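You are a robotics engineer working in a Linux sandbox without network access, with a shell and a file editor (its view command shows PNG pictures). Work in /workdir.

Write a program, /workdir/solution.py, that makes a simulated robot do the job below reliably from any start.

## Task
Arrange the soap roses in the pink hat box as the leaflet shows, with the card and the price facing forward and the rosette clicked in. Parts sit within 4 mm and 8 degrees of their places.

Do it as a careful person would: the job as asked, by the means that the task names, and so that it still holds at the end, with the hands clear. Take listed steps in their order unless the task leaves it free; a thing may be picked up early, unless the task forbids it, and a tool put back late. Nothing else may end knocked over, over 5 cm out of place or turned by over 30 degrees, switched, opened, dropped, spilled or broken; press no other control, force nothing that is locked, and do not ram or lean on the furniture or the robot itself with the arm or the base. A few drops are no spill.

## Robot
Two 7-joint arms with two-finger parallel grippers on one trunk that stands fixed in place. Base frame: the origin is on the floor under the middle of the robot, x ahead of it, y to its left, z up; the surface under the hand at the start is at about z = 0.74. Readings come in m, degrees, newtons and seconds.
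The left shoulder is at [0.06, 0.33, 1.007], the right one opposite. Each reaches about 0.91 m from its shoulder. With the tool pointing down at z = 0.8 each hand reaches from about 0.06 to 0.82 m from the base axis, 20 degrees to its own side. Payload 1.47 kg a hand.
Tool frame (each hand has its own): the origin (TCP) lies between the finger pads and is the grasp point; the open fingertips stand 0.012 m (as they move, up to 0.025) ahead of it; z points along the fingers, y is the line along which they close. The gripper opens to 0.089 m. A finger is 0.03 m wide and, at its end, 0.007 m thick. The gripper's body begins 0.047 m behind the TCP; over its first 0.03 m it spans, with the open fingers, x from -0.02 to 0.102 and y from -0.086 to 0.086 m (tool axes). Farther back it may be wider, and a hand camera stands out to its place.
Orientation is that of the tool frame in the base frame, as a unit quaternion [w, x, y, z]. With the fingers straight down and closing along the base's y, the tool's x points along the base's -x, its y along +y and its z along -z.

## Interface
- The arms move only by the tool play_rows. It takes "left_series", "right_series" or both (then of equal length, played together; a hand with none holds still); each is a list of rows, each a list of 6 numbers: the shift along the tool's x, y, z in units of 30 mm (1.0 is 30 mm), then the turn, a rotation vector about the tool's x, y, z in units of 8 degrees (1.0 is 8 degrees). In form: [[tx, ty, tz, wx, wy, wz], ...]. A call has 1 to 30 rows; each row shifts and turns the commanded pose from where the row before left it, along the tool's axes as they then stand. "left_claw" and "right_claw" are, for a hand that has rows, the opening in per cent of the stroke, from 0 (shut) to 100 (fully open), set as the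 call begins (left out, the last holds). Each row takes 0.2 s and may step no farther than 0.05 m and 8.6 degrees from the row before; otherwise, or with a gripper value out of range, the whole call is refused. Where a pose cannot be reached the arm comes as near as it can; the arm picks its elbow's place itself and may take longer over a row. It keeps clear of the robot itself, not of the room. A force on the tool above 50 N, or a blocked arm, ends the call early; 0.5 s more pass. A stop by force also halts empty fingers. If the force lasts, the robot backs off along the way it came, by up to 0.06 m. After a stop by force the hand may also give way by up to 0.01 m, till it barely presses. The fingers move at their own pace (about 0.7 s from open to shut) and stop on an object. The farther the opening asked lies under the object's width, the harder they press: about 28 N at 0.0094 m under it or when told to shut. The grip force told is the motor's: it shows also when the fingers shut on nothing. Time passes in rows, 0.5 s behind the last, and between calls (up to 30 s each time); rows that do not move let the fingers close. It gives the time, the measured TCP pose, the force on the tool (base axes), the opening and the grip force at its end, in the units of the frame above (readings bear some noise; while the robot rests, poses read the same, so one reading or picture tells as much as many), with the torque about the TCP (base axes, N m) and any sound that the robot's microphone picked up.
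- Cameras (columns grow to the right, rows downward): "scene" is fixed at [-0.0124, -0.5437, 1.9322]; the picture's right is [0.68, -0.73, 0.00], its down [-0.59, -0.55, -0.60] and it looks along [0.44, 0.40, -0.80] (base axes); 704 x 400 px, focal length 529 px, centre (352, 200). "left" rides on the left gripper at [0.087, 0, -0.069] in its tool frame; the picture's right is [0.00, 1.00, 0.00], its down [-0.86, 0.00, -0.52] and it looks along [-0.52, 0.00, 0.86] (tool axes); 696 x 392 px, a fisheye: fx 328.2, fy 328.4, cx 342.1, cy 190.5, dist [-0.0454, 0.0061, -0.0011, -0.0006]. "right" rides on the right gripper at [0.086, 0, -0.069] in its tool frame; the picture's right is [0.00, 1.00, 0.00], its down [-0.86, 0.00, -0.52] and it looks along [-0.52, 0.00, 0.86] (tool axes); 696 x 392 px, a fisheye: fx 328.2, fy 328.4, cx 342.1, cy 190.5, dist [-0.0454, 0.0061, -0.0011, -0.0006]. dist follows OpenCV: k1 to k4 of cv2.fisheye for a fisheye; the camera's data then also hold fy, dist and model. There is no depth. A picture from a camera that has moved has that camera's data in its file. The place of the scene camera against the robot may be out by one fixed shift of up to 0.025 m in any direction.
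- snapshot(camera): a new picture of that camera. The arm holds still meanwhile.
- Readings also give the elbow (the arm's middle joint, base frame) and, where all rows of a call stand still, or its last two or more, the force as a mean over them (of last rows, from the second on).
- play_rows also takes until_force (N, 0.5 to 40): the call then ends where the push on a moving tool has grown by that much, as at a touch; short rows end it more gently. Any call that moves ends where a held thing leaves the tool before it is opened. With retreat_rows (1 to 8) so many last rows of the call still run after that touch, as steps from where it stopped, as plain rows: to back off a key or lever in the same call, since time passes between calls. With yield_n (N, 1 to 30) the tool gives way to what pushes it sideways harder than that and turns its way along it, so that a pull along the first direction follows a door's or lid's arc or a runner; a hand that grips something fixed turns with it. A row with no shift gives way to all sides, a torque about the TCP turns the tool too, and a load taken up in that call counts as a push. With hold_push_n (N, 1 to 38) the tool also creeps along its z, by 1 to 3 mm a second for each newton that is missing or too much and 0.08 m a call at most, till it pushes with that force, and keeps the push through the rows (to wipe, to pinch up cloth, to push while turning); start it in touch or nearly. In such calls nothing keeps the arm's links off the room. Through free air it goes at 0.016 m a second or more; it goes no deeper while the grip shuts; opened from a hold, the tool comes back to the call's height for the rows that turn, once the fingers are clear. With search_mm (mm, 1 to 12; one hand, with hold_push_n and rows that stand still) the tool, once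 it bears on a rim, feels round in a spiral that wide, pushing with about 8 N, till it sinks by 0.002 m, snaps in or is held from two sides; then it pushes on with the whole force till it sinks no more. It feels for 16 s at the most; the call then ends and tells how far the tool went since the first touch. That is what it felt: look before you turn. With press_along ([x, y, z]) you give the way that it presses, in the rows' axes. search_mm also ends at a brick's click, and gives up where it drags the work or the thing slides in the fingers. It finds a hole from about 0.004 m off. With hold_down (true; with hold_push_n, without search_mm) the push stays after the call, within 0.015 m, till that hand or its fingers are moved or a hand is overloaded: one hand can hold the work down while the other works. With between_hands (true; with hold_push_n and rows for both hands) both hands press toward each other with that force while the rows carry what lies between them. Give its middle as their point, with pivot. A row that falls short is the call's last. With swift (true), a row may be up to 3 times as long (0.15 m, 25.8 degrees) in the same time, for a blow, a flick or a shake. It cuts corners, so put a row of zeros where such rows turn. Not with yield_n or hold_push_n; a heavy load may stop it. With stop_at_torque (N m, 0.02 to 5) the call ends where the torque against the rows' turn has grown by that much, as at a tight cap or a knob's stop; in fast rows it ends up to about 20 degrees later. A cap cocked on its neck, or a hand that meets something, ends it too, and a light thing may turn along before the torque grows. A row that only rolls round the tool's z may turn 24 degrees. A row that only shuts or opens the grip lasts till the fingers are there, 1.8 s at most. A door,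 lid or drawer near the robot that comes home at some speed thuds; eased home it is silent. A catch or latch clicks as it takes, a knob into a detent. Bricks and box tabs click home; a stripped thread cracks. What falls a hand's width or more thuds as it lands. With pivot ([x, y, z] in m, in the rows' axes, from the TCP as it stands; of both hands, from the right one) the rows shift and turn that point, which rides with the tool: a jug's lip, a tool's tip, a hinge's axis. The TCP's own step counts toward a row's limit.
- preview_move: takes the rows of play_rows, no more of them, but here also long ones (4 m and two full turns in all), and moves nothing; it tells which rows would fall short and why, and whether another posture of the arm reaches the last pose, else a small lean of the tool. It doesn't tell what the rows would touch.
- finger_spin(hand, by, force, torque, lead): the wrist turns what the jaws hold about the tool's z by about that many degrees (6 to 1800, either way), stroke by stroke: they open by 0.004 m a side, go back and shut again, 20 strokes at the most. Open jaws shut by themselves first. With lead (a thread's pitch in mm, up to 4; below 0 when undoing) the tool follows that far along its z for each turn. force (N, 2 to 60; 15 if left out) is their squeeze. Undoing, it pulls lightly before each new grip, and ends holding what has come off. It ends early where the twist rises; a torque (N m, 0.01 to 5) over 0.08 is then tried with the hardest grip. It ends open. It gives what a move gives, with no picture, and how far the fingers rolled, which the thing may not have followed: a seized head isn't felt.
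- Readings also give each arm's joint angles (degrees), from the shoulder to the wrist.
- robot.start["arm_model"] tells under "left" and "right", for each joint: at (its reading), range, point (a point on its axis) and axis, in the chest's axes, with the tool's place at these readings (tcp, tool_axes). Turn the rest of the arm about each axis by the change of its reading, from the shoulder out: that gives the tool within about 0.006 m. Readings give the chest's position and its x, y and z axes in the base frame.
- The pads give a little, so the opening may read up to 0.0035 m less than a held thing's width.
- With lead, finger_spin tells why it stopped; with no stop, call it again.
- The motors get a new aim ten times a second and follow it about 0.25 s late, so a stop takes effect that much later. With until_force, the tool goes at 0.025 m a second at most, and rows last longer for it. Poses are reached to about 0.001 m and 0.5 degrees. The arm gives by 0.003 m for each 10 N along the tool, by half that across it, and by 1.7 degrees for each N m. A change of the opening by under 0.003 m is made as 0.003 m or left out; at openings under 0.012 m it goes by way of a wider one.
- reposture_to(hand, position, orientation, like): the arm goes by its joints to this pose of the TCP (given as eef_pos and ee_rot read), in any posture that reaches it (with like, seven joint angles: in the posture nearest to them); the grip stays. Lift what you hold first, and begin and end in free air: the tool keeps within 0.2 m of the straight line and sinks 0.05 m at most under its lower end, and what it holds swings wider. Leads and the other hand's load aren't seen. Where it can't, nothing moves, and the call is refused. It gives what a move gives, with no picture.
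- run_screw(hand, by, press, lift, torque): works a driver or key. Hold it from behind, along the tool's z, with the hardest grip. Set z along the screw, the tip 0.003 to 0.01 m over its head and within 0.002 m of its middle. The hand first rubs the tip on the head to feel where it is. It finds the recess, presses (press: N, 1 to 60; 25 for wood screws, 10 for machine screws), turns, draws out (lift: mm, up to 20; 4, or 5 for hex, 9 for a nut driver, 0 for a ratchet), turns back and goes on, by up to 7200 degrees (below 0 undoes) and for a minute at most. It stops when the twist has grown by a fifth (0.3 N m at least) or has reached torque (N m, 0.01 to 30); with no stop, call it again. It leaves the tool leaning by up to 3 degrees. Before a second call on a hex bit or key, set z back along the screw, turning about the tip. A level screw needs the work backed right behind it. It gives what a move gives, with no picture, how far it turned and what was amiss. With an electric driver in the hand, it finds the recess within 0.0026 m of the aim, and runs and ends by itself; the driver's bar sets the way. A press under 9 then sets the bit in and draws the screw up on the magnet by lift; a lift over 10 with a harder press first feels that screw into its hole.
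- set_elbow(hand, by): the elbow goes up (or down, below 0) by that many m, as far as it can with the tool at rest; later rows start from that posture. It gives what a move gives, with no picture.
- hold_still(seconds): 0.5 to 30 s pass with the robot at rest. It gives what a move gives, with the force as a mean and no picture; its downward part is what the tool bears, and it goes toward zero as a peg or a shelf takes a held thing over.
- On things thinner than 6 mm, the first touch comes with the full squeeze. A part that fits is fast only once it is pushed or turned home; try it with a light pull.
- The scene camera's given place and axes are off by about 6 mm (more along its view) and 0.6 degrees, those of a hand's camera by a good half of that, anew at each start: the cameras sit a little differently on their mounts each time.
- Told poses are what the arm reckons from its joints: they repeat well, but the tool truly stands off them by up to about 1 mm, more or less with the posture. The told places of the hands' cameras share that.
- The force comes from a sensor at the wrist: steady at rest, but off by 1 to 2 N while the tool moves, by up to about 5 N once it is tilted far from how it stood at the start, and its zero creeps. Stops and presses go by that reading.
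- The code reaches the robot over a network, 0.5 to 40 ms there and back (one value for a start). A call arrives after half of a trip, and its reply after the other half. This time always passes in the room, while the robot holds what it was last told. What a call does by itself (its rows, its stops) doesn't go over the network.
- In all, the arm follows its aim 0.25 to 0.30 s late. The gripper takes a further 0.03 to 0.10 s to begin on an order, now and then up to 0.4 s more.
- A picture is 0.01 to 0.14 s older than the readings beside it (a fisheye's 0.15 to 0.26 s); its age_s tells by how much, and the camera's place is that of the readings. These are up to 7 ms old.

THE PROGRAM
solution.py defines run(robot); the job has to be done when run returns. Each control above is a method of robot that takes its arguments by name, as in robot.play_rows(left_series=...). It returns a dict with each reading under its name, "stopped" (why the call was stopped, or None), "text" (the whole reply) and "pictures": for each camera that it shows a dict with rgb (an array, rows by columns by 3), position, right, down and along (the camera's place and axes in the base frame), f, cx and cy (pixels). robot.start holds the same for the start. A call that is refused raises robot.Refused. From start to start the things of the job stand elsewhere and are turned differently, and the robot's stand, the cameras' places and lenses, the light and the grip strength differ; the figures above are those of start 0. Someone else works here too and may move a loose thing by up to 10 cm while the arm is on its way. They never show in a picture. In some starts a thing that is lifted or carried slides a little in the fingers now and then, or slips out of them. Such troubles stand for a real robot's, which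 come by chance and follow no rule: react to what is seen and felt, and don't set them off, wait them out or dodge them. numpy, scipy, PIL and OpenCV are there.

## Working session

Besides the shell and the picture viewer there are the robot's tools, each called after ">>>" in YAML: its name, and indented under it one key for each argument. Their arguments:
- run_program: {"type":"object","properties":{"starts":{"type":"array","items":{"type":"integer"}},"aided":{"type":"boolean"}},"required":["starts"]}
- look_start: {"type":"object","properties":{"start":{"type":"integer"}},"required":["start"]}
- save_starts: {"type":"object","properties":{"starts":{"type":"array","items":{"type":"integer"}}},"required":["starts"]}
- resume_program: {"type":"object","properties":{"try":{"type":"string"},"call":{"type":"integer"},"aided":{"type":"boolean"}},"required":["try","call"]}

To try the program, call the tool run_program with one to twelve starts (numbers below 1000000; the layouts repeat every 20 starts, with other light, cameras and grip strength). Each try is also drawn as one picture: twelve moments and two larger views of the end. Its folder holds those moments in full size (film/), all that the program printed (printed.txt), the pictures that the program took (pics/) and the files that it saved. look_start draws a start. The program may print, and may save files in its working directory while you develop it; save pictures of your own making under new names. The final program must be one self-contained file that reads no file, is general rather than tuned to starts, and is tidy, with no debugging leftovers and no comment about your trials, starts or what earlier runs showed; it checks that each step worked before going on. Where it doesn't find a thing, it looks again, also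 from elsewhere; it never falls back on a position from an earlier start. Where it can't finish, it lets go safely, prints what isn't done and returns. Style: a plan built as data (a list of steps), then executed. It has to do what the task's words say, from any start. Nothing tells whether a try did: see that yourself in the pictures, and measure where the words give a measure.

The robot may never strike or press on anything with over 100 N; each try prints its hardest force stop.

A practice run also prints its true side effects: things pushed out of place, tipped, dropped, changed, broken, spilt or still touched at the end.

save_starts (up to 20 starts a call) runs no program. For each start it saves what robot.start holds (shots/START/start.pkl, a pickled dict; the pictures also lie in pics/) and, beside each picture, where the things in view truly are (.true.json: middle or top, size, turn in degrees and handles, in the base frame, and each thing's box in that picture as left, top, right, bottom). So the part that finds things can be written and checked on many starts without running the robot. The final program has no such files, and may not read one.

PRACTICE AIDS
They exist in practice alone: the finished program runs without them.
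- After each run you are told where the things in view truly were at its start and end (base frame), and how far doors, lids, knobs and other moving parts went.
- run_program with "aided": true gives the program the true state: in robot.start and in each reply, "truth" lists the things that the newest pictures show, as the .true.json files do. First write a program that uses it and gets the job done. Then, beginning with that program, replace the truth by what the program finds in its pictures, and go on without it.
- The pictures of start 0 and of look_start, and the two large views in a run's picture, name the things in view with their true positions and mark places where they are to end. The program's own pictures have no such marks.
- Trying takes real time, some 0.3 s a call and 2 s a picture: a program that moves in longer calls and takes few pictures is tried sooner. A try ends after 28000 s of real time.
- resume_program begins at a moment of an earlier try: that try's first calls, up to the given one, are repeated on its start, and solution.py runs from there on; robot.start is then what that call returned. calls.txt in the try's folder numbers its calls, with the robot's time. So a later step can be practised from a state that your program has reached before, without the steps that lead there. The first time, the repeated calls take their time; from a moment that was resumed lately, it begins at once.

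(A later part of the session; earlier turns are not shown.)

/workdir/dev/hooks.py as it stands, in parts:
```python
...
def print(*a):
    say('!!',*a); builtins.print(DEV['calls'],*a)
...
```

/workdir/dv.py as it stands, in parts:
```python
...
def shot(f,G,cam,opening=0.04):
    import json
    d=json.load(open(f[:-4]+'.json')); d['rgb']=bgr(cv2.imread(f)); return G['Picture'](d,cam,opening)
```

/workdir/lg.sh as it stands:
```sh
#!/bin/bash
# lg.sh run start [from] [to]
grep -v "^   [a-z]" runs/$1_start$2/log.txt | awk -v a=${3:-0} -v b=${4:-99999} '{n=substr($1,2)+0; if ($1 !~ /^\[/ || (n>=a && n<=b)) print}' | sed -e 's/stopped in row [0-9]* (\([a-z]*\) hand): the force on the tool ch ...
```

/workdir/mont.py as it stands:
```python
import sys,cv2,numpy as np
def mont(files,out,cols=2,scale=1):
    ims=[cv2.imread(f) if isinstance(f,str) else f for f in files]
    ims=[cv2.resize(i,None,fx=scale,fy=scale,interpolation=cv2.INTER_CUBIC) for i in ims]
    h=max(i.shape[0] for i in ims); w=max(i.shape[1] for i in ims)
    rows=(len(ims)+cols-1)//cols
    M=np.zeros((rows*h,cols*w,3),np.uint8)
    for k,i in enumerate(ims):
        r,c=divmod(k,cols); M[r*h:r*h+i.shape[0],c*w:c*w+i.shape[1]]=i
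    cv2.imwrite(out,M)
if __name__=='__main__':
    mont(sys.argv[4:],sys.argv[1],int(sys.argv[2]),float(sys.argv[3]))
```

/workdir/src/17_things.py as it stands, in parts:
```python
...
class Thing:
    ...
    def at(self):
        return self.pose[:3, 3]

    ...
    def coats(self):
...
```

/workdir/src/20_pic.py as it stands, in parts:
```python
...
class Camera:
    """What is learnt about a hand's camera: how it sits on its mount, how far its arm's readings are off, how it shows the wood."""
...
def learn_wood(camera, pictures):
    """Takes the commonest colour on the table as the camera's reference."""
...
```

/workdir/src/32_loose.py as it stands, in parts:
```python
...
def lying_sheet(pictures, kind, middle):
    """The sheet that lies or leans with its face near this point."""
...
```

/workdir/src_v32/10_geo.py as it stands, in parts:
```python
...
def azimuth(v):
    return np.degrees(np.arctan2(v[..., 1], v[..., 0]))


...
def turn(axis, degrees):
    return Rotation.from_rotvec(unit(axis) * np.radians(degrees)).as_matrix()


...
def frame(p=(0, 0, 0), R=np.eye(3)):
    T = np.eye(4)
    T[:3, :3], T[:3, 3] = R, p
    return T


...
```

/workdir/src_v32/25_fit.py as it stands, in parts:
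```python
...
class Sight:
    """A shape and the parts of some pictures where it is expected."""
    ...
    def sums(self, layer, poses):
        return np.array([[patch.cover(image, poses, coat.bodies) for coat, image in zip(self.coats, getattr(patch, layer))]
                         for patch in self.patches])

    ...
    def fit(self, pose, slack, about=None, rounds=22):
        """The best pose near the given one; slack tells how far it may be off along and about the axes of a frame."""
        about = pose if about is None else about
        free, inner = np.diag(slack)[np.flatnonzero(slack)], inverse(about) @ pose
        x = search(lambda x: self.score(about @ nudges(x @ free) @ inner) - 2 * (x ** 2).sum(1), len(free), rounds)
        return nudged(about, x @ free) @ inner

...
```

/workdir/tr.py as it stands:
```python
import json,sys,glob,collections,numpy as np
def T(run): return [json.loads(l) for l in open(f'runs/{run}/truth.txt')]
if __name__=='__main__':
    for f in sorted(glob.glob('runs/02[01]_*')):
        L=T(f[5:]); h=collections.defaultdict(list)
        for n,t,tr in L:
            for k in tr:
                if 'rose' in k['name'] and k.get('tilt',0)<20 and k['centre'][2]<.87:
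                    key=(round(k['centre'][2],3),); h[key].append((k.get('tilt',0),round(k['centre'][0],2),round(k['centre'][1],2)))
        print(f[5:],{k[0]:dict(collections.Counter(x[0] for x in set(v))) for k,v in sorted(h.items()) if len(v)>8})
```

View /workdir/v/a.png

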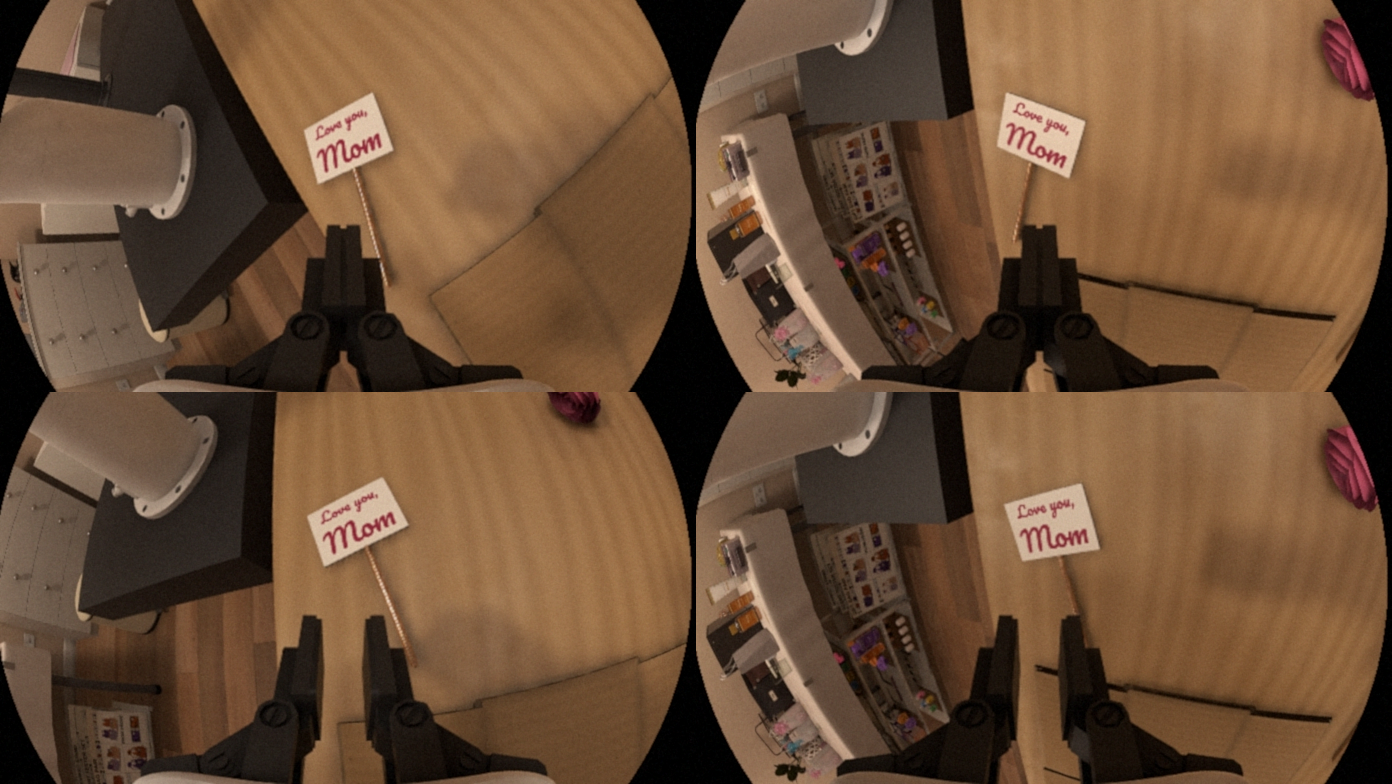

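```bash
cd /workdir; cat src/15_const.py src/17_things.py src/20_pic.py src/25_fit.py
```

```text
# ---------------------------------------------------------------- the things' measures (m)

TABLE, RACKS = 0.74, 0.034

# The box's frame: origin in the middle of the foam's top, x to the box's front, z up.
FOAM = TABLE + 0.070
BOX_RADIUS, RIM = 0.0985, 0.012
OUTER_HOLES = ring(0.0775, 10)
KEY_TOP = 0.010
SOCKET = np.array([0.1048, -0.0397, 0.006])
POCKET = np.array([0.1000, 0.0467, 0.006])
POCKET_TOP = POCKET + grid([-0.003, 0.003], [-0.01, 0, 0.01, 0.016], [0])

# The riser's frame: origin in the middle of its top, x to one of its holes.
RISER_RADIUS, RISER_HEIGHT, TUBE = 0.0515, 0.028, 0.030
INNER_HOLES = ring(0.037, 5)

STROKE = 0.089
CAMERA = frame([0.0865, 0, -0.069], axes([-0.517, 0, 0.856], Y))


def reach(width):
    """How far the fingertips stand ahead of the TCP at this opening."""
    return np.sqrt(0.055 ** 2 - (width / 2 - 0.009) ** 2) - 0.030


def finger_blocks(width):
    """Both fingers as blocks in the tool frame, each given by its ranges in x, y and z."""
    pad, tip = width / 2, reach(width)
    one = [[(-0.016, 0.016), (pad, pad + 0.007), (tip - 0.012, tip)],
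           [(-0.016, 0.016), (pad, pad + 0.013), (tip - 0.043, tip - 0.012)],
           [(-0.011, 0.011), (pad, pad + 0.027), (tip - 0.058, tip - 0.040)],
           [(-0.009, 0.009), (0.01, max(pad + 0.045, 0.07)), (-0.062, tip - 0.055)]]
    return one + [[x, (-y[1], -y[0]), z] for x, y, z in one]
# ---------------------------------------------------------------- the things' shapes
# A loose thing's z axis points to the end that goes into its place, its x axis out of its face.

def lathe(*profile):
    """The corners of a convex body round the z axis, from its radii and their heights."""
    return np.concatenate([ring(radius, 12, z) for radius, z in profile])


def price_end(grown):
    """The part of the price that stands out of the fingers, grown by this much at its edges."""
    return [grid([-0.0008, 0.0008], [-half - grown, half + grown], [0.008, end + grown]) for half, end in ((0.021, 0.028), (0.015, 0.058))]


@dataclass
class Coat:
    """Convex bodies of one colour. Pixels of the hiding colours tell nothing about them."""
    colour: str
    bodies: list
    weight: float = 1.0
    hiding: tuple = ()


@dataclass
class Solid:
    """A block with these half sizes; with two of them, a cylinder's radius and half height."""
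    pose: np.ndarray
    half: tuple

    def distance(self, points):
        p = np.abs((points - self.pose[:3, 3]) @ self.pose[:3, :3])
        if len(self.half) == 2:
            p = np.stack([np.hypot(p[..., 0], p[..., 1]), p[..., 2]], -1)
        p = p - self.half
        return norm(np.maximum(p, 0)) + np.minimum(p.max(-1), 0)

    def balls(self, pose):
        """Spheres that fill it, in the frame in which its thing has this pose."""
        half = np.r_[self.half[0], self.half][-3:]
        radius = max(half.min(), 0.005)
        filling = balls(radius, *[np.linspace(-1, 1, int(np.ceil(h / radius))) * max(h - radius, 0) for h in half])
        return carry_balls(pose @ self.pose, filling)


def rod(radius, low, high):
    return Solid(frame((low + high) / 2 * Z), (radius, (high - low) / 2))


def block(*ranges):
    return Solid(frame(np.mean(ranges, 1)), tuple(np.ptp(ranges, axis=1) / 2))


def balls(radius, *ranges):
    """Spheres on a grid, each a row of x, y, z and radius."""
    return grid(*ranges, [radius])


def carry_balls(T, spheres):
    return np.c_[carry(T, spheres[:, :3]), spheres[:, 3]]


SHEETS = ('card', 'price')
STEM = [lathe((0.0025, 0.0), (0.0025, 0.0395), (0.0012, 0.041)), lathe((0.0026, 0.002), (0.0055, -0.004))]
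HEAD = [lathe((0.008, -0.008), (0.0165, -0.014), (0.0195, -0.023), (0.0185, -0.034), (0.013, -0.040))]
POST = [grid([-0.0027, 0.014], [-0.0045, 0.0045], [-0.005, 0.005]), lathe((0.003, 0.005), (0.003, 0.0205), (0.0014, 0.0225))]
SATIN = [lathe((0.016, 0.0125), (0.0246, 0.019), (0.0246, 0.0255), (0.013, 0.032))[:, ::-1] - 0.0055 * Z]
CARD = [grid([-0.001, 0.001], [-0.028, 0.028], [-0.019, 0.019])]
STICK = [lathe((0.0013, 0.022), (0.0013, 0.095))]
PRICE = [grid([-0.0008, 0.0008], [-0.021, 0.021], [-0.014, 0.028])]
TAB = [grid([-0.0008, 0.0008], [-0.015, 0.015], [0.028, 0.058])]

SOLIDS = {
    'box': [rod(BOX_RADIUS + 0.002, TABLE - FOAM, RIM), block((0.095, 0.114), (-0.05, -0.03), (-0.022, 0.006)),
            block((0.088, 0.106), (0.027, 0.066), (-0.022, 0.006))],
    'riser': [rod(RISER_RADIUS, -RISER_HEIGHT, 0), rod(0.008, 0, TUBE)],
    'rose': [rod(0.02, -0.039, -0.008), rod(0.003, -0.008, 0.041)],
    'rosette': [Solid(frame([0.023, 0, -0.0055], axes(X, Z)), (0.024, 0.008)), block((-0.003, 0.015), (-0.005, 0.005), (-0.005, 0.022))],
    'price': [block((-0.001, 0.001), (-0.021, 0.021), (-0.014, 0.058))],
    'card': [block((-0.001, 0.001), (-0.028, 0.028), (-0.019, 0.019)), rod(0.002, 0.019, 0.097)],
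}

# The two wooden boards that the parts come on: their holes as seen from above, and their bodies.
PLATE = block((-0.131, 0.131), (-0.1, 0.1), (0, 0.008))
RACK_ROWS, RACK_HOLES = 0.0673 * np.array([1.5, 0.5, -0.5, -1.5]), 0.0673 * np.array([-1, 0, 1])
RACK_BARS = [block((x - 0.0155, x + 0.0155), (-0.093, 0.093), (0, RACKS)) for x in RACK_ROWS]
HOLDERS = np.array([[0.030, -0.065, 0], [-0.035, -0.062, 0], [-0.094, -0.061, 0]])
BOARDS = [(grid(RACK_ROWS, RACK_HOLES, [0]), [PLATE, *RACK_BARS]),
          (np.r_[grid(RACK_ROWS[:1], RACK_HOLES, [0]), HOLDERS],
           [PLATE, RACK_BARS[0], *[Solid(frame(at + RACKS / 2 * Z), (0.009, y, RACKS / 2)) for at, y in zip(HOLDERS, (0.009, 0.02, 0.009))]])]


@dataclass(eq=False)
class Thing:
    kind: str
    pose: np.ndarray
    colour: str = ''
    score: float = 0.0
    place: object = None
    retries: int = 0
    held: str = ''

    @property
    def at(self):
        return self.pose[:3, 3]

    @property
    def upright(self):
        return self.kind == 'riser' or bool(self.pose[2, 2] < -0.9)

    @property
    def name(self):
        return f'{self.colour} {self.kind}'.strip()

    @property
    def solids(self):
        return [Solid(self.pose @ solid.pose, solid.half) for solid in SOLIDS[self.kind]]

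    @property
    def coats(self):
        if self.kind == 'rose' and self.held == 'head':
            return [Coat('stem', STEM)]
        if self.kind == 'rose' and (self.held or self.upright):
            return [Coat(self.colour, HEAD, 0.15)]
        if self.kind == 'rose':
            return [Coat('stem', STEM, 1.0, (self.colour,)), Coat(self.colour, HEAD, 0.25, ('stem',))]
        if self.kind == 'rosette':
            bodies = [body * [1, 0.7 if self.held else 1, 1] for body in POST + SATIN]
            return [Coat('satin' if self.held else 'post', bodies[:2]), Coat('satin', bodies, 0.6)]
        if self.kind == 'card' and self.held:
            return [Coat('white', CARD, 0.02, ('satin',)), Coat('line', STICK)]
        if self.kind == 'price' and self.held:
            # Only its edges count, so that white things behind it do not draw it their way.
            return [Coat('white', price_end(grown), weight, ('satin',)) for grown, weight in ((0, 2), (0.003, -1), (-0.003, -1))]
        if self.kind == 'card':
            return [Coat('white', CARD, 1.0, ('satin',))] if self.upright else [Coat('paper', CARD, 1.0, ('satin',)), Coat('line', STICK)]
        return [Coat('white', PRICE if self.upright else PRICE + TAB, 1.0, ('satin',))]
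# ---------------------------------------------------------------- pictures

def ramp(x, low, high):
    """0 at low, 1 at high, straight in between."""
    return np.clip((x - low) / (high - low), 0, 1)


def band(x, low, high, soft):
    return ramp(x, low - soft, low + soft) * ramp(x, high + soft, high - soft)


# Each takes a pixel's brightness, red and blue (logarithms, the wood's being 0) and gives 0 to 1.
COLOURS = {
    'wood': lambda l, r, b: band(r + 0.5 * b + 0.08 * l, -0.06, 0.15, 0.02) * band(b, -0.3, 0.15, 0.02) * ramp(l, -1.7, -1.4),
    'lit': lambda l, r, b: np.minimum(np.exp(l) / 1.5, 1),
    'warm': lambda l, r, b: ramp(b, 0.2, 0.0),
    'green': lambda l, r, b: ramp(-r - 0.5 * np.maximum(b, 0), 0.12, 0.42) * ramp(b, 0.3, 0.2),
    'stem': lambda l, r, b: ramp(-r, 0.12, 0.42) * ramp(-b, 0.01, 0.11),
    'foam': lambda l, r, b: ramp(-r, 0.3, 0.45) * band(b, -0.1, 0.2, 0.04),
    'cream': lambda l, r, b: ramp(0.4 * b - r - 0.11 * l, 0.1, 0.16) * band(r, -0.33, 0.04, 0.03) * band(b, -0.1, 0.4, 0.04),
    'pink': lambda l, r, b: ramp(b, 0.2, 0.45) * ramp(r, 0.1, 0.3) * ramp(r - b, 0.45, 0.2),
    'red': lambda l, r, b: ramp(r, 0.35, 0.7) * ramp(r - b, 0.2, 0.45) * ramp(b, 0.0, 0.15),
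    'satin': lambda l, r, b: ramp(b, 0.15, 0.4) * ramp(r + b, 0.35, 0.75),
    'paper': lambda l, r, b: ramp(b, 0.08, 0.2) * ramp(r - b, 0.5, 0.3) * ramp(l, -1.3, -1.0),
    'white': lambda l, r, b: ramp(b - r, 0.07, 0.16) * ramp(r + b, 0.34, 0.24) * ramp(r + b, -0.16, -0.08) * ramp(l, -1.3, -1.0),
    'hole': lambda l, r, b: ramp(cv2.morphologyEx(l, cv2.MORPH_BLACKHAT, disc(7)), 0.25, 0.7) * ramp(r, -0.2, -0.1),
    'dark': lambda l, r, b: ramp(l, -0.95, -1.25) * ramp(r + 0.11 * l, 0, -0.06),
    'box': lambda l, r, b: band(r, -0.07, 0.3, 0.05) * band(b, 0.2, 0.48, 0.05),
}


class Camera:
    """What is learnt about a hand's camera: how it sits on its mount, how far its arm's readings are off, how it shows the wood."""

    def __init__(self):
        self.offset, self.shift = np.eye(4), np.zeros(3)
        self.wood = None


class Picture:
    """A fisheye picture with its place, and maps of how well each pixel fits the job's colours."""

    def __init__(self, data, camera, opening):
        self.rgb, self.camera, self.opening = data['rgb'], camera, opening
        self.maps, self.screen = {}, None
        told = np.column_stack([data['right'], data['down'], data['along']])
        self.told = frame(data['position'], Rotation.from_matrix(told).as_matrix())
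        self.focal, self.centre = np.array([data['f'], data['fy']]), np.array([data['cx'], data['cy']])
        self.lens = np.r_[data['dist'][::-1], 1]
        self.size = np.array(self.rgb.shape[1::-1])

    @property
    def pose(self):
        return shifted(self.told, self.camera.shift) @ self.camera.offset

    @property
    def eye(self):
        return self.pose[:3, 3]

    def project(self, points, pose=None):
        pose = self.pose if pose is None else pose
        v = (points - pose[:3, 3]) @ pose[:3, :3]
        r = np.hypot(v[..., 0], v[..., 1]) + 1e-12
        theta = np.minimum(np.arctan2(r, v[..., 2]), 1.6)
        return v[..., :2] * (theta * np.polyval(self.lens, theta ** 2) / r)[..., None] * self.focal + self.centre

    def rays(self, pixels):
        xy = (np.asarray(pixels, float) - self.centre) / self.focal
        r = theta = norm(xy) + 1e-12
        for _ in range(6):
            theta = r / np.polyval(self.lens, np.minimum(theta, 1.6) ** 2)
        v = np.concatenate([xy * (np.sin(theta) / r)[..., None], np.cos(theta)[..., None]], -1)
        return v @ self.pose[:3, :3].T

    def on_level(self, pixels, z):
        rays = self.rays(pixels)
        return self.eye + rays * ((z - self.eye[2]) / np.minimum(rays[..., 2], -1e-3))[..., None]

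    def hides(self, points):
        """Which of the points lie behind the screen, a drum as wide as the box, given by the middle of its top."""
        sight, off = self.eye - points, (self.screen - points)[..., :2]
        below = (self.screen[2] - points[..., 2]) / np.maximum(sight[..., 2], 1e-3)
        share = np.clip((off * sight[..., :2]).sum(-1) / (norm(sight[..., :2]) ** 2 + 1e-9), 0, below)
        return (below > 0) & (norm(off - share[..., None] * sight[..., :2]) < BOX_RADIUS)

    def behind(self, screen):
        picture = copy(self)
        picture.screen = screen
        return picture

    def read(self, image, points):
        """The image's values where the points show; 0 outside of it and behind the screen."""
        pixels = self.project(points).astype(np.float32).reshape(-1, 2)
        if self.screen is not None:
            pixels[self.hides(points).ravel()] = -9
        count = len(pixels)
        if not count:
            return np.zeros(points.shape[:-1] + image.shape[2:])
        pixels = np.resize(pixels, (-(-count // 500), 500, 2))
        values = cv2.remap(image, pixels, None, cv2.INTER_LINEAR)
        return values.reshape(-1, *image.shape[2:])[:count].reshape(*points.shape[:-1], *image.shape[2:])

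    @property
    def raw_tones(self):
        """Per pixel the logarithms of brightness, red over green and blue over green."""
        r, g, b = np.log(cv2.GaussianBlur(self.rgb.astype(np.float32), (0, 0), 0.8) + 6).transpose(2, 0, 1)
        return np.dstack([np.maximum(np.maximum(r, g), b), r - g, b - g])

    @property
    def tones(self):
        return self.raw_tones - self.camera.wood

    @cached_property
    def seen(self):
        """1 where the pixel shows the room, 0 at the own fingers and the picture's edges."""
        seen = np.zeros(self.rgb.shape[:2], np.float32)
        cv2.circle(seen, tuple(self.centre.astype(int).tolist()), 325, 1.0, -1)
        seen[:3], seen[-32:] = 0, 0
        for block in finger_blocks(self.opening):
            corners = self.project(grid(*block), CAMERA @ self.camera.offset)
            cv2.fillConvexPoly(seen, cv2.convexHull(corners.astype(np.int32)), 0.0)
        return cv2.erode(seen, np.ones((11, 11)))

    @cached_property
    def bare(self):
        """1 where nothing but wood shows."""
        return cv2.GaussianBlur(self.map('wood'), (0, 0), 1.2)

    def map(self, colour):
        if colour not in self.maps:
            self.maps[colour] = (255 * COLOURS[colour](*self.tones.transpose(2, 0, 1)) * self.seen).astype(np.uint8)
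        return self.maps[colour] / np.float32(255)


def learn_wood(camera, pictures):
    """Takes the commonest colour on the table as the camera's reference."""
    table = grid(np.arange(0.25, 0.75, 0.01), np.arange(-0.45, 0.55, 0.01), [TABLE])
    tones = np.concatenate([p.read(p.raw_tones, table) for p in pictures])
    tones = tones[tones[:, 0] > np.log(60)]
    wood = np.median(tones, 0)
    for _ in range(4):
        wood = np.median(tones[norm(tones[:, 1:] - wood[1:]) < 0.12], 0)
    camera.wood = wood.astype(np.float32)
# ---------------------------------------------------------------- fitting shapes to pictures

class Patch:
    """The part of a picture around a point, as a pinhole camera aimed at it would show it, with its rows along a given way."""

    def __init__(self, picture, centre, along, half, coats, step):
        self.picture, self.step, self.middle = picture, step, round(half / step)
        self.depth = norm(centre - picture.eye)
        view = frame(picture.eye, axes(centre - picture.eye, along))
        self.view = inverse(view)
        self.points = carry(view, level_grid(self.depth * Z, half, step).swapaxes(0, 1))
        self.shown = [self.shade(coat.colour) for coat in coats]
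        self.other = [(1 - shown) * (1 - np.max([self.shade(c) for c in ('dark', *coat.hiding)], 0)) * self.read(picture.seen)
                      for coat, shown in zip(coats, self.shown)]
        self.gain = [shown - other for shown, other in zip(self.shown, self.other)]

    def read(self, image):
        return self.picture.read(image, self.points)

    def shade(self, colour):
        return {'post': self.pale_satin, 'line': self.lines}.get(colour, lambda: self.read(self.picture.map(colour)))()

    def lines(self):
        """Where a thin line of any colour runs along the rows."""
        light = np.sqrt(self.read(self.picture.rgb) / self.read(self.picture.rgb).mean(dtype=np.float32))
        light = cv2.GaussianBlur(light, (0, 0), 0.003 / self.step, sigmaY=0.0004 / self.step)
        above, below = [light - np.roll(light, round(by / self.step), 0) for by in (0.003, -0.003)]
        return ramp(np.sqrt(np.maximum((above * below).sum(-1), 0)), 0.01, 0.14) * self.read(self.picture.seen)

    def pale_satin(self):
        satin, depth = self.shade('satin'), self.read(self.picture.tones)[..., 1:].sum(-1)
        usual = np.percentile(depth[satin > 0.9], 60) if (satin > 0.9).any() else 0
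        pale = satin * ramp(depth, 0.93 * usual, 0.8 * usual).astype(np.float32)
        return cv2.morphologyEx(pale, cv2.MORPH_OPEN, disc(0.0015 / self.step))

    def project(self, poses, points):
        v = carry(self.view @ poses, points)
        return v[..., :2] / np.maximum(v[..., 2:], 0.01) * self.depth / self.step + self.middle

    def cover(self, image, poses, bodies):
        """For each pose the image's sum (mm^2) over what the bodies cover."""
        corners = [self.project(poses, body) for body in bodies]
        every = np.concatenate(corners, 1)
        low = np.clip(every.min(1) - 1, 0, len(image) - 1).astype(int)
        high = np.clip(every.max(1) + 2, low + 1, len(image)).astype(int)
        corners = [np.round((c - low[:, None]) * 16).astype(np.int32) for c in corners]
        sums = np.zeros(len(poses))
        for k, ((left, top), (right, bottom)) in enumerate(zip(low, high)):
            mask = np.zeros((bottom - top, right - left), np.uint8)
            for c in corners:
                cv2.fillConvexPoly(mask, cv2.convexHull(c[k]), 1, shift=4)
            sums[k] = cv2.mean(image[top:bottom, left:right], mask)[0] * cv2.countNonZero(mask)
        return sums * (1000 * self.step) ** 2


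def search(score, count, rounds, size=40):
    """The point near the origin with the highest score, by random trials that narrow down."""
    random = np.random.default_rng(0)
    weights = np.log(size // 4 + 0.5) - np.log(np.arange(1, size // 4 + 1))
    weights /= weights.sum()
    mean, covariance = np.zeros(count), np.eye(count)
    for _ in range(rounds):
        steps = random.standard_normal((size // 2, count)) @ np.linalg.cholesky(covariance).T
        steps = np.r_[steps, -steps]
        best = steps[np.argsort(-score(mean + steps))[:len(weights)]]
        mean = mean + weights @ best
        covariance = 0.5 * covariance + 0.5 * (best.T * weights) @ best + 1e-8 * np.eye(count)
    return mean


def nudges(x):
    T = np.tile(np.eye(4), (len(x), 1, 1))
    T[:, :3, :3], T[:, :3, 3] = Rotation.from_rotvec(x[:, 3:]).as_matrix(), x[:, :3]
    return T


class Sight:
    """A shape and the parts of some pictures where it is expected."""

    def __init__(self, coats, pictures, pose, margin=0.02, step=0.0005):
        self.coats = coats
        corners = np.concatenate([body for coat in coats for body in coat.bodies])
        middle = (corners.min(0) + corners.max(0)) / 2
        half = norm(corners - middle).max() + margin
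        self.patches = [Patch(picture, carry(pose, middle), pose[:3, 2], half, coats, step) for picture in pictures]

    def sums(self, layer, poses):
        return np.array([[patch.cover(image, poses, coat.bodies) for coat, image in zip(self.coats, getattr(patch, layer))]
                         for patch in self.patches])

    def score(self, poses):
        return np.array([coat.weight for coat in self.coats]) @ self.sums('gain', poses).sum(0)

    def fit(self, pose, slack, about=None, rounds=22):
        """The best pose near the given one; slack tells how far it may be off along and about the axes of a frame."""
        about = pose if about is None else about
        free, inner = np.diag(slack)[np.flatnonzero(slack)], inverse(about) @ pose
        x = search(lambda x: self.score(about @ nudges(x @ free) @ inner) - 2 * (x ** 2).sum(1), len(free), rounds)
        return nudged(about, x @ free) @ inner

    def match(self, pose):
        """For each picture and coat, the share of its area in sight that has the right colour."""
        shown, other = self.sums('shown', pose[None])[..., 0], self.sums('other', pose[None])[..., 0]
        return (shown + 2) / (shown + other + 4)
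```

```bash
cd /workdir; cat dv.py t29.py; sed -n 1,30p t10.py
```

```text
import pickle,glob,cv2,numpy as np,os
from mont import mont
np.set_printoptions(precision=4,suppress=True,linewidth=200)
def src(*names):
    return ''.join(open(f).read()+'\n\n' for f in sorted(glob.glob('/workdir/src/*.py')) if not names or os.path.basename(f)[:2] in names)
def log(s):
    return pickle.load(open(sorted(glob.glob(f'/workdir/runs/*_start{s}/log.pkl'))[-1],'rb'))
def bgr(rgb): return np.ascontiguousarray(rgb[:,:,::-1])
def truth(L):
    T={}
    for t in L['start']['truth']+[t for v in L['views'] for t in v['truth']]:
        if not any(k[0]==t['name'] and np.linalg.norm(np.array(k[1])-t['centre'])<0.005 for k in T): T[(t['name'],tuple(t['centre']))]=t
    return list(T.values())
def pics(L,G,tags=('survey','cal')):
    cams={h:G['Camera']() for h in ('left','right')}
    P=[]
    for v in L['views']:
        if v['tag'] in tags:
            p=G['Picture'](v['pic'],cams[v['hand']],v['reading'][v['hand']+'_grip_width']); p.hand=v['hand']; p.tag=v['tag']; p.reading=v['reading']; P.append(p)
    for h in cams: G['learn_wood'](cams[h],[p for p in P if p.hand==h and p.tag=='survey'])
    return P,cams

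COL=dict(wood=(40,60,80),stem=(0,255,0),foam=(0,110,0),cream=(255,255,255),pink=(255,0,255),red=(0,0,255),box=(200,150,200))
def classes(p):
    o=sum(p.map(k)[...,None]*np.array(c) for k,c in COL.items())+(1-p.seen)[...,None]*(bgr(p.rgb)*1.5+[60,0,0])
    return np.clip(o,0,255).astype(np.uint8)
def calibrated(s,G,tags=('survey','cal')):
    L=log(s); P,cams=pics(L,G,tags); e,box,ris=pickle.load(open('/workdir/cal.pkl','rb'))[s]
    for h,c in cams.items(): c.error=e[h]; c.offset=G['nudged'](np.eye(4),e[h])
    return L,P,box,ris
def overlay(S,pose,scale=1):
    out=[]
    for p in S.patches:
        im=bgr(p.picture.read(p.picture.rgb,p.points)); g=np.clip(p.gain[0]*127+128,0,255).astype(np.uint8)
        for im in (np.clip(im*1.3,0,255).astype(np.uint8),cv2.cvtColor(g,cv2.COLOR_GRAY2BGR)):
            im=cv2.resize(im,None,fx=scale,fy=scale,interpolation=cv2.INTER_CUBIC)
            for coat,col in list(zip(S.coats,((255,255,0),(0,255,255),(255,0,0))))[::-1]:
                for b in coat.bodies:
                    cv2.polylines(im,[cv2.convexHull(np.round(((p.project(pose[None],b)[0]+.5)*scale-.5)*16).astype(np.int32))],True,col,1,cv2.LINE_AA,4)
            out.append(im)
    return out
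def kept(f,G):
    d=pickle.load(open(f,'rb')); P=[]
    for k in d['pics']:
        p=object.__new__(G['Picture']); p.__dict__.update({a:b for a,b in k.items() if a not in('png','offset','wood','shift')})
        p.rgb=cv2.imdecode(k['png'],1); p.maps={}; p.screen=None; p.camera=G['Camera'](); p.camera.offset=k['offset']; p.camera.wood=k['wood']; p.camera.shift=k.get('shift',np.zeros(3)); P.append(p)
    return P,d['pose'],d['start']
def sheet(rows,name='v/a.png'):
    rows=[np.hstack([cv2.copyMakeBorder(i,0,max(j.shape[0] for j in r)-i.shape[0],0,0,0) for i in r]) for r in rows]
    w=max(r.shape[1] for r in rows); cv2.imwrite(name,np.vstack([cv2.copyMakeBorder(r,0,0,0,w-r.shape[1],0) for r in rows]))
def shot(f,G,cam,opening=0.04):
    import json
    d=json.load(open(f[:-4]+'.json')); d['rgb']=bgr(cv2.imread(f)); return G['Picture'](d,cam,opening)
from t10 import *
P=surveys('032_start111')[-1]; P=[p.behind(np.r_[.6107,.0798,.86]) for p in P]
at=np.array([.523,-.05,.745]); print([(m.round(3),round(float(s),2)) for z in (.744,.765) for m,s in blobs(P,'white',z,.024) if norm((m-at)[:2])<.05])
V=nearest_views(P,at,3); f=lying_sheet(V,'card',at); print(f.at,f.pose[:3,0],f.score)
S=Sight(f.coats,V,f.pose); print(S.match(f.pose).T,S.sums('shown',f.pose[None]).T)
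sheet([[cv2.resize(i,(380,380)) for i in overlay(S,f.pose)[k::2]] for k in (0,1)])
from dv import *
import sys,json,re
from tr import T
exec(src())
def cams(run):
    C={}
    for f in sorted(glob.glob(f'runs/{run}/fit_*.pkl'))[:12]:
        for p in kept(f,globals())[0]:
            C[tuple(p.camera.offset[:3,3].round(6))]=p
    out={}
    for p in C.values():
        for h in ('left','right'):
            d=json.load(open(f'runs/{run}/pics/000_{h}.json'))
            if np.allclose(p.centre,[d['cx'],d['cy']],atol=.01) and np.allclose(p.focal[0],d['f'],atol=.01): out[h]=p.camera
    return out
def surveys(run):
    F=sorted([f for f in glob.glob(f'runs/{run}/pics/*.png') if 'scene' not in f],key=lambda f:int(os.path.basename(f).split('_')[0])); C=cams(run); out=[]
    hi=[abs(json.load(open(f[:-4]+'.json'))['position'][2]-1.09)<.004 for f in F]; k=0
    while k<len(F)-11:
        if all(hi[k:k+12]): out.append([shot(f,globals(),C[f.split('_')[-1][:-4]],0.0) for f in F[k:k+12]]); out[-1][0].name=F[k]; k+=12
        else: k+=1
    return out
if __name__=='__main__':
  for run in sys.argv[1:]:
    S=surveys(run); print(run,[os.path.basename(s[0].name) for s in S]); P=S[-1]; tr=T(run)
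    print(' truth',{(t['name'][:4],tuple(t['centre']),t['yaw'],t['tilt']) for c,_,th in tr[-400:] for t in th if 'rose' in t['name'] and t['tilt']>20 and t['centre'][2]<.8 and not any(norm(np.array(t['centre'])-u['centre'])<.003 for u in tr[30][2])})
    for c in ('cream','pink','red'): print([(c,t.at.round(3),round(azimuth(t.pose[:3,2])-90),round(angle(t.pose[:3,2],-Z)),round(float(t.score),2)) for t in find_roses(P,c) if t.score>.3 and not t.upright])
```

```bash
cd /workdir; cat > t32.py <<'E'
from t10 import *
import time
run='036_start103'
C={}
for f in sorted(glob.glob(f'runs/{run}/fit_*.pkl'))[:1]: print(f)
print(len(glob.glob(f'runs/{run}/fit_*.pkl')))
E
python t32.py; ./lg.sh 036 103 0 60 | grep -E "CAL"; ./lg.sh 036 103 0 660 | grep -E "DRAG|dragged" | cut -c1-130; ls runs/036_start103/pics | grep right.png | sort -n | tr '\n' ' ' | cut -c1-2500
```

```text
0
[379 487s 554r] DRAG card [ 0.7224 -0.0972 0.7477] az 24 tilt 9 level 0.740 swing -14 via [[0.73, -0.09], [0.66, -0.09], [0.58, -0
[388 518s 581r] dragged to [ 0.5993 -0.0919 0.7477] az 10 f [ 0.8 -0.1 0.1]
[395 524s 610r] DRAG card [ 0.7158 -0.0956 0.7492] az 27 tilt 11 level 0.740 swing -17 via [[0.73, -0.09], [0.65, -0.09], [0.57, -
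[401 562s 641r] dragged to [ 0.5904 -0.0919 0.7492] az 10 f [ 0.4 -0.1 0. ]
[407 567s 663r] DRAG card [ 0.6574 -0.0896 0.7437] az 27 tilt 6 level 0.740 swing -17 via [[0.67, -0.08], [0.59, -0.09], [0.51, -0
[492 716s 823r] DRAG card [ 0.6567 -0.091 0.7466] az 27 tilt 6 level 0.740 swing -17 via [[0.67, -0.09], [0.59, -0.09], [0.51, -0.
[499 748s 844r] dragged to [ 0.5915 -0.0935 0.7466] az 19 f [0.8 0.2 0.3]
[506 754s 865r] DRAG card [ 0.6206 -0.0955 0.7467] az -154 tilt 10 level 0.740 swing 60 via [[0.61, -0.1], [0.53, -0.08], [0.45, -
[512 786s 882r] dragged to [ 0.4887 -0.0591 0.7467] az -94 f [ 1. -0.5 0.4]
[519 794s 901r] DRAG card [ 0.6184 -0.0956 0.7487] az 26 tilt 8 level 0.740 swing -16 via [[0.63, -0.09], [0.55, -0.08], [0.47, -0
[526 825s 918r] dragged to [ 0.4908 -0.0777 0.7487] az 10 f [ 0.5 -0.5 0.9]
[532 832s 934r] DRAG card [ 0.5941 -0.0958 0.747 ] az 25 tilt 17 level 0.740 swing -15 via [[0.6, -0.09], [0.52, -0.08], [0.44, -0
[538 863s 951r] dragged to [ 0.4679 -0.0719 0.747 ] az 10 f [0.6 0.1 0. ]
[544 868s 969r] DRAG card [ 0.5828 -0.0959 0.7483] az -152 tilt 8 level 0.740 swing 60 via [[0.57, -0.1], [0.5, -0.07], [0.42, -0.
[550 899s 986r] dragged to [ 0.4531 -0.0627 0.7483] az -92 f [ 1.2 0.1 -0.1]
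[556 904s 993r] DRAG card [ 0.5774 -0.0909 0.7474] az 28 tilt 7 level 0.740 swing -18 via [[0.59, -0.09], [0.51, -0.08], [0.43, -0
[561 922s 1004r] dragged to [ 0.4523 -0.0753 0.7474] az 10 f [ 1.1 -0.2 0.2]
[567 928s 1016r] DRAG card [ 0.5697 -0.0892 0.7467] az 28 tilt 6 level 0.740 swing -18 via [[0.58, -0.08], [0.5, -0.07], [0.42, -0
[572 951s 1029r] dragged to [ 0.4422 -0.0754 0.7467] az 10 f [1. 0.1 0.2]
[578 956s 1043r] DRAG card [ 0.5655 -0.089 0.7465] az 28 tilt 7 level 0.740 swing -18 via [[0.58, -0.08], [0.5, -0.07], [0.42, -0.
[583 982s 1059r] dragged to [ 0.4384 -0.0773 0.7465] az 10 f [0.5 0.4 0.3]
[590 990s 1079r] DRAG card [ 0.4688 -0.0864 0.743 ] az -166 tilt 1 level 0.740 swing 60 via [[0.46, -0.09], [0.4, -0.13], [0.36, -
[595 1020s 1096r] dragged to [ 0.384 -0.1576 0.743 ] az -106 f [0.4 0.1 0.1]
[602 1028s 1110r] DRAG card [ 0.3865 -0.1495 0.7416] az -111 tilt 2 level 0.740 swing 60 via [[0.38, -0.16], [0.34, -0.24], [0.3, 
[608 1052s 1125r] dragged to [ 0.3156 -0.2664 0.7416] az -51 f [0.3 0.2 0.2]
[614 1058s 1136r] DRAG card [ 0.3156 -0.2648 0.7422] az -49 tilt 1 level 0.740 swing 59 via [[0.32, -0.27], [0.28, -0.35], [0.25, 
[619 1080s 1149r] dragged to [ 0.2801 -0.3255 0.7422] az -19 f [ 0.5 -0.2 0.3]
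[625 1085s 1160r] DRAG card [ 0.2812 -0.3173 0.7425] az 160 tilt 1 level 0.740 swing -60 via [[0.27, -0.31], [0.25, -0.39], [0.25,
[633 1113s 1177r] dragged to [ 0.2519 -0.4487 0.7425] az 100 f [1.3 0.1 0.7]
[639 1118s 1188r] DRAG card [ 0.2598 -0.4431 0.743 ] az 103 tilt 1 level 0.740 swing -60 via [[0.26, -0.43]] true-est pink soap ro
[644 1141s 1203r] dragged to [ 0.2405 -0.4749 0.743 ] az 43 f [ 0.9 -0.1 0.4]
[650 1147s 1214r] DRAG card [ 0.2469 -0.4701 0.7434] az 78 tilt 1 level 0.740 swing -60 via [[0.25, -0.46]] true-est pink soap ros
[658 1176s 1232r] dragged to [ 0.2382 -0.4709 0.7434] az 18 f [ 1.2 -0.2 0.7]
000_right.png 034_right.png 037_right.png 041_right.png 044_right.png 048_right.png 051_right.png 055_right.png 060_right.png 067_right.png 073_right.png 078_right.png 115_right.png 121_right.png 126_right.png 135_right.png 145_right.png 148_right.png 154_right.png 158_right.png 162_right.png 196_right.png 199_right.png 202_right.png 205_right.png 209_right.png 212_right.png 215_right.png 220_right.png 225_right.png 248_right.png 258_right.png 261_right.png 267_right.png 270_right.png 274_right.png 304_right.png 307_right.png 310_right.png 313_right.png 317_right.png 320_right.png 324_right.png 327_right.png 332_right.png 362_right.png 365_right.png 369_right.png 372_right.png 375_right.png 378_right.png 404_right.png 408_right.png 411_right.png 414_right.png 418_right.png 423_right.png 436_right.png 440_right.png 450_right.png 453_right.png 479_right.png 482_right.png 485_right.png 489_right.png 492_right.png 495_right.png 523_right.png 527_right.png 530_right.png 533_right.png 537_right.png 542_right.png 553_right.png 557_right.png 568_right.png 571_right.png 582_right.png 585_right.png 594_right.png 597_right.png 607_right.png 610_right.png 618_right.png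 621_right.png 630_right.png 633_right.png 643_right.png 646_right.png 654_right.png 658_right.png 668_right.png 671_right.png 679_right.png 682_right.png 694_right.png 697_right.png 705_right.png 708_right.png 744_right.png 747_right.png 750_right.png 753_right.png 757_right.png 760_right.png 780_right.png 783_right.png 786_right.png 790_right.png 803_right.png 806_right.png 816_right.png 819_right.png 831_right.png 834_right.png 843_right.png 846_right.png 855_right.png 858_right.png 866_right.png 873_right.png 886_right.png 889_right.png 897_right.png 904_right.png 917_right.png 920_right.png 928_right.png 935_right.png 948_right.png 955_right.png 967_right.png 974_right.png 987_right.png 994_right.png 1006_right.png 1009_right.png 1042_right.png 1045_right.png 1048_right.png 1051_right.png 1054_right.png 1057_right.png 1078_right.png 1082_right.png 1085_right.png 1088_right.png 1101_right.png 1104_right.png 1114_right.png 1117_right.png 1129_right.png 1132_right.png 1140_right.png 1143_right.png 1151_right.png 1154_right.png 1163_right.png 1166_right.png 1174_right.png 1177_right.png 1185_right.png 1188_right.png 1196_right.png 1204_right.png 1216_right.png 1223_right.png 1235_right.png 1242_right.png 1255_right.png 1262_right.png 1274_right.png 1277_right.png 1285_right.png 1288_right.png 1321_right
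```

```bash
cd /workdir; python -c "
import cv2,numpy as np
n=[404,423,436,553,582,607,630,643,654,668,679,694]
a=[cv2.resize(cv2.imread(f'runs/036_start103/pics/{k}_right.png')[:300,130:570],None,fx=.9,fy=.9) for k in n]
for i,k in zip(a,n): cv2.putText(i,str(k),(5,20),0,.7,(0,255,0),2)
cv2.imwrite('v/a.png',np.vstack([np.hstack(a[k:k+4]) for k in (0,4,8)]))
"
```

```text
(no output)
```

View /workdir/v/a.png

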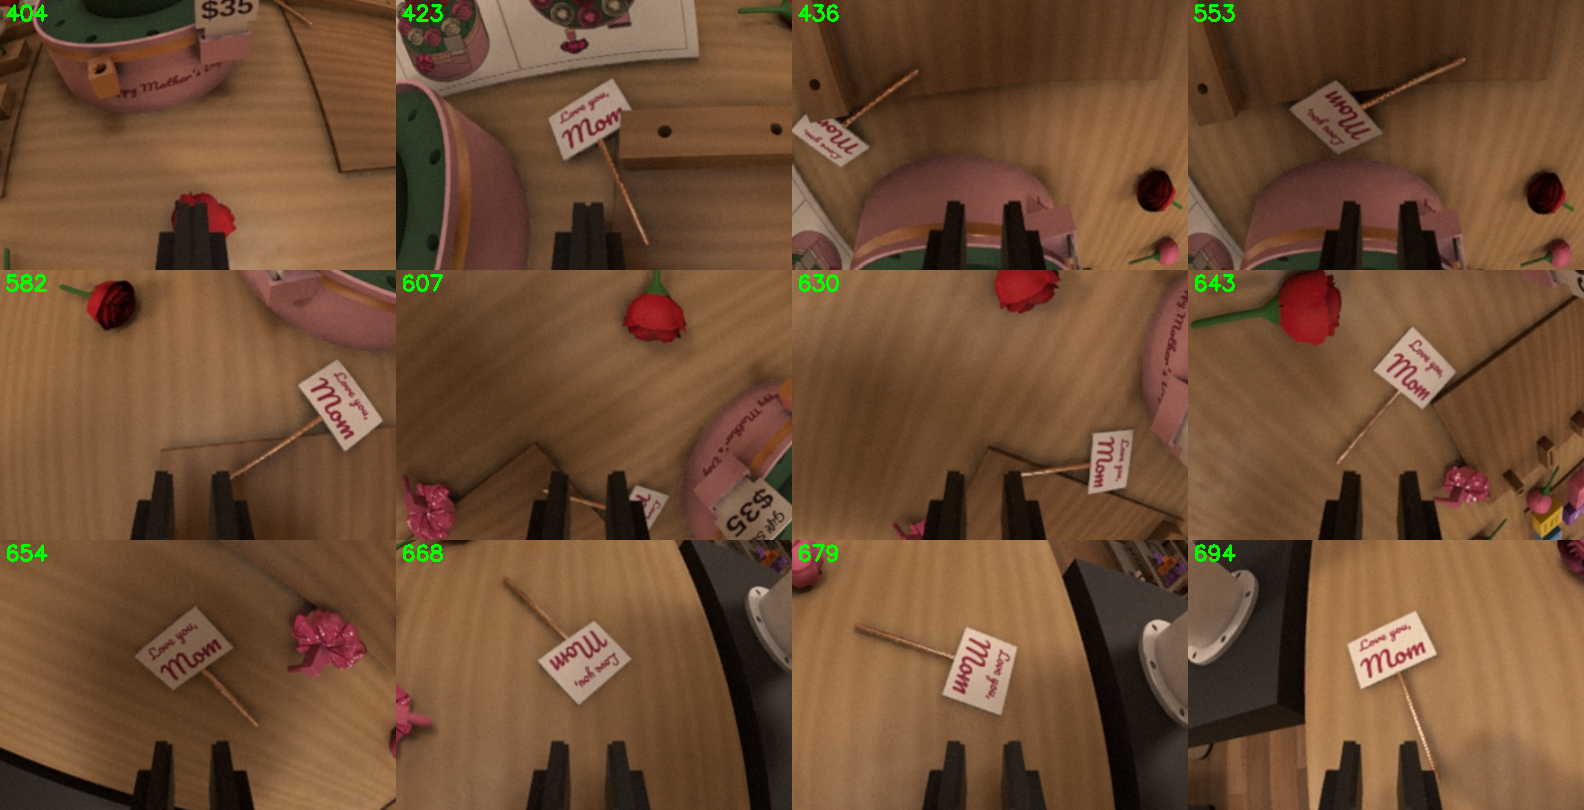

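```bash
cd /workdir; cat > t32.py <<'E'
from t10 import *
import time
run='036_start103'
cam=Camera(); f=lambda k:f'runs/{run}/pics/{k:03d}_right.png'
learn_wood(cam,[shot(f(k),globals(),cam,0.0) for k in (34,37,41,44,48,51)])
cases=[((418,423),.7224,-.0972,-155,0),((436,440),.7158,-.0956,-155,.016),((450,453),.657,-.09,-155,.016),((553,557),.62,-.095,-154,.016),((568,571),.618,-.0956,-154,.016),((582,585),.594,-.096,-154,.016),((594,597),.583,-.096,-152,.016),((607,610),.577,-.091,-152,.016),((618,621),.57,-.089,-152,.016),((630,633),.565,-.089,-152,.016),((643,646),.469,-.086,-166,.016),((654,658),.386,-.15,-111,.016),((668,671),.3156,-.265,-49,.016),((679,682),.281,-.317,-20,.016),((694,697),.26,-.443,-77,.016),((705,708),.247,-.47,-102,.016),((803,806),.24,-.47,-106,0),((816,819),.249,-.46,-76,.016),((831,834),.243,-.47,-85,.016),((843,846),.241,-.472,-88,.016)]
if __name__=='__main__':
  for ks,x,y,az,w in cases:
    P=[shot(f(k),globals(),cam,w) for k in ks]; t0=time.time()
    s=lying_sheet(P,'card',np.array([x,y,.745])); t1=time.time()
    out=[]
    for by in (0,180):
        pose=s.pose@frame(R=turn(X,by)); S=Sight(s.coats[1:],P,pose); p=S.fit(pose,[0.001,0.001,0,0,0.08,0][:0]+[0.001,0.002,0,0.06,0.06,0],rounds=8); out.append((round(azimuth(p[:3,2])),S.sums('shown',p[None]).ravel().round(),S.sums('other',p[None]).ravel().round()))
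    print(ks,az,'%.0f'%azimuth(s.pose[:3,2]),s.at.round(3),'%.2f %.1fs'%(s.score,t1-t0),out)
E
python t32.py
```

```text
(418, 423) -155 24 [ 0.724 -0.098  0.747] 0.54 0.6s [(28, array([51.,  1.]), array([146., 136.])), (-155, array([152., 185.]), array([76., 24.]))]
(436, 440) -155 27 [ 0.718 -0.094  0.743] 0.28 0.6s [(28, array([ 2., nan]), array([134.,  nan])), (-153, array([175., 130.]), array([17., 13.]))]
(450, 453) -155 -154 [ 0.656 -0.092  0.746] 0.60 0.7s [(-154, array([205., 181.]), array([13., 19.])), (28, array([2., 0.]), array([157.,   0.]))]
(553, 557) -154 -154 [ 0.62  -0.096  0.745] 0.60 0.6s [(-154, array([209., 180.]), array([11., 31.])), (25, array([3., 1.]), array([158.,  96.]))]
(568, 571) -154 -151 [ 0.607 -0.095  0.761] 0.57 0.6s [(-150, array([167., 147.]), array([61., 74.])), (20, array([ 1., 46.]), array([170., 111.]))]
(582, 585) -154 -153 [ 0.593 -0.096  0.748] 0.50 0.6s [(-154, array([184., 198.]), array([20., 24.])), (29, array([ 0., 56.]), array([127., 103.]))]
(594, 597) -152 29 [ 0.582 -0.096  0.747] 0.58 0.6s [(26, array([ 4., 54.]), array([166., 131.])), (-153, array([199., 211.]), array([28., 22.]))]
(607, 610) -152 27 [ 0.576 -0.09   0.746] 0.60 0.7s [(20, array([1., 1.]), array([ 84., 129.])), (-151, array([ 63., 109.]), array([ 5., 24.]))]
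(618, 621) -152 27 [ 0.568 -0.089  0.746] 0.60 0.7s [(19, array([2., 5.]), array([138., 135.])), (-154, array([136., 206.]), array([27., 19.]))]
(630, 633) -152 27 [ 0.564 -0.089  0.745] 0.60 0.6s [(27, array([22.,  0.]), array([182., 127.])), (-153, array([149., 185.]), array([11., 56.]))]
(643, 646) -166 -167 [ 0.469 -0.087  0.742] 0.60 0.6s [(-166, array([194., 139.]), array([36., 39.])), (19, array([0., 1.]), array([189.,  85.]))]
(654, 658) -111 -111 [ 0.388 -0.15   0.741] 0.60 0.6s [(-111, array([161., 166.]), array([15., 47.])), (61, array([6., 7.]), array([172., 189.]))]
(668, 671) -49 129 [ 0.315 -0.266  0.742] 0.60 0.6s [(121, array([2., 5.]), array([108., 119.])), (-50, array([179., 190.]), array([32., 27.]))]
(679, 682) -20 160 [ 0.281 -0.319  0.742] 0.60 0.6s [(162, array([1., 2.]), array([169., 116.])), (-20, array([181., 177.]), array([37., 35.]))]
(694, 697) -77 102 [ 0.26  -0.442  0.742] 0.45 0.6s [(104, array([4., 9.]), array([155., 151.])), (-78, array([139., 112.]), array([22., 15.]))]
(705, 708) -102 77 [ 0.247 -0.469  0.743] 0.42 0.6s [(76, array([0., 2.]), array([138., 156.])), (-103, array([143., 186.]), array([32., 32.]))]
(803, 806) -106 -107 [ 0.24  -0.469  0.742] 0.45 0.6s [(-109, array([112., 107.]), array([34., 22.])), (86, array([8., 8.]), array([149., 150.]))]
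(816, 819) -76 103 [ 0.249 -0.459  0.742] 0.40 0.6s [(101, array([6., 9.]), array([125., 157.])), (-77, array([119., 100.]), array([27., 18.]))]
(831, 834) -85 95 [ 0.243 -0.471  0.743] 0.59 0.6s [(92, array([ 6., 21.]), array([159., 159.])), (-86, array([166., 207.]), array([48., 17.]))]
(843, 846) -88 92 [ 0.241 -0.472  0.743] 0.60 0.6s [(89, array([ 8., 23.]), array([152., 166.])), (-89, array([181., 206.]), array([36., 19.]))]<string>:514: RuntimeWarning: invalid value encountered in divide
```

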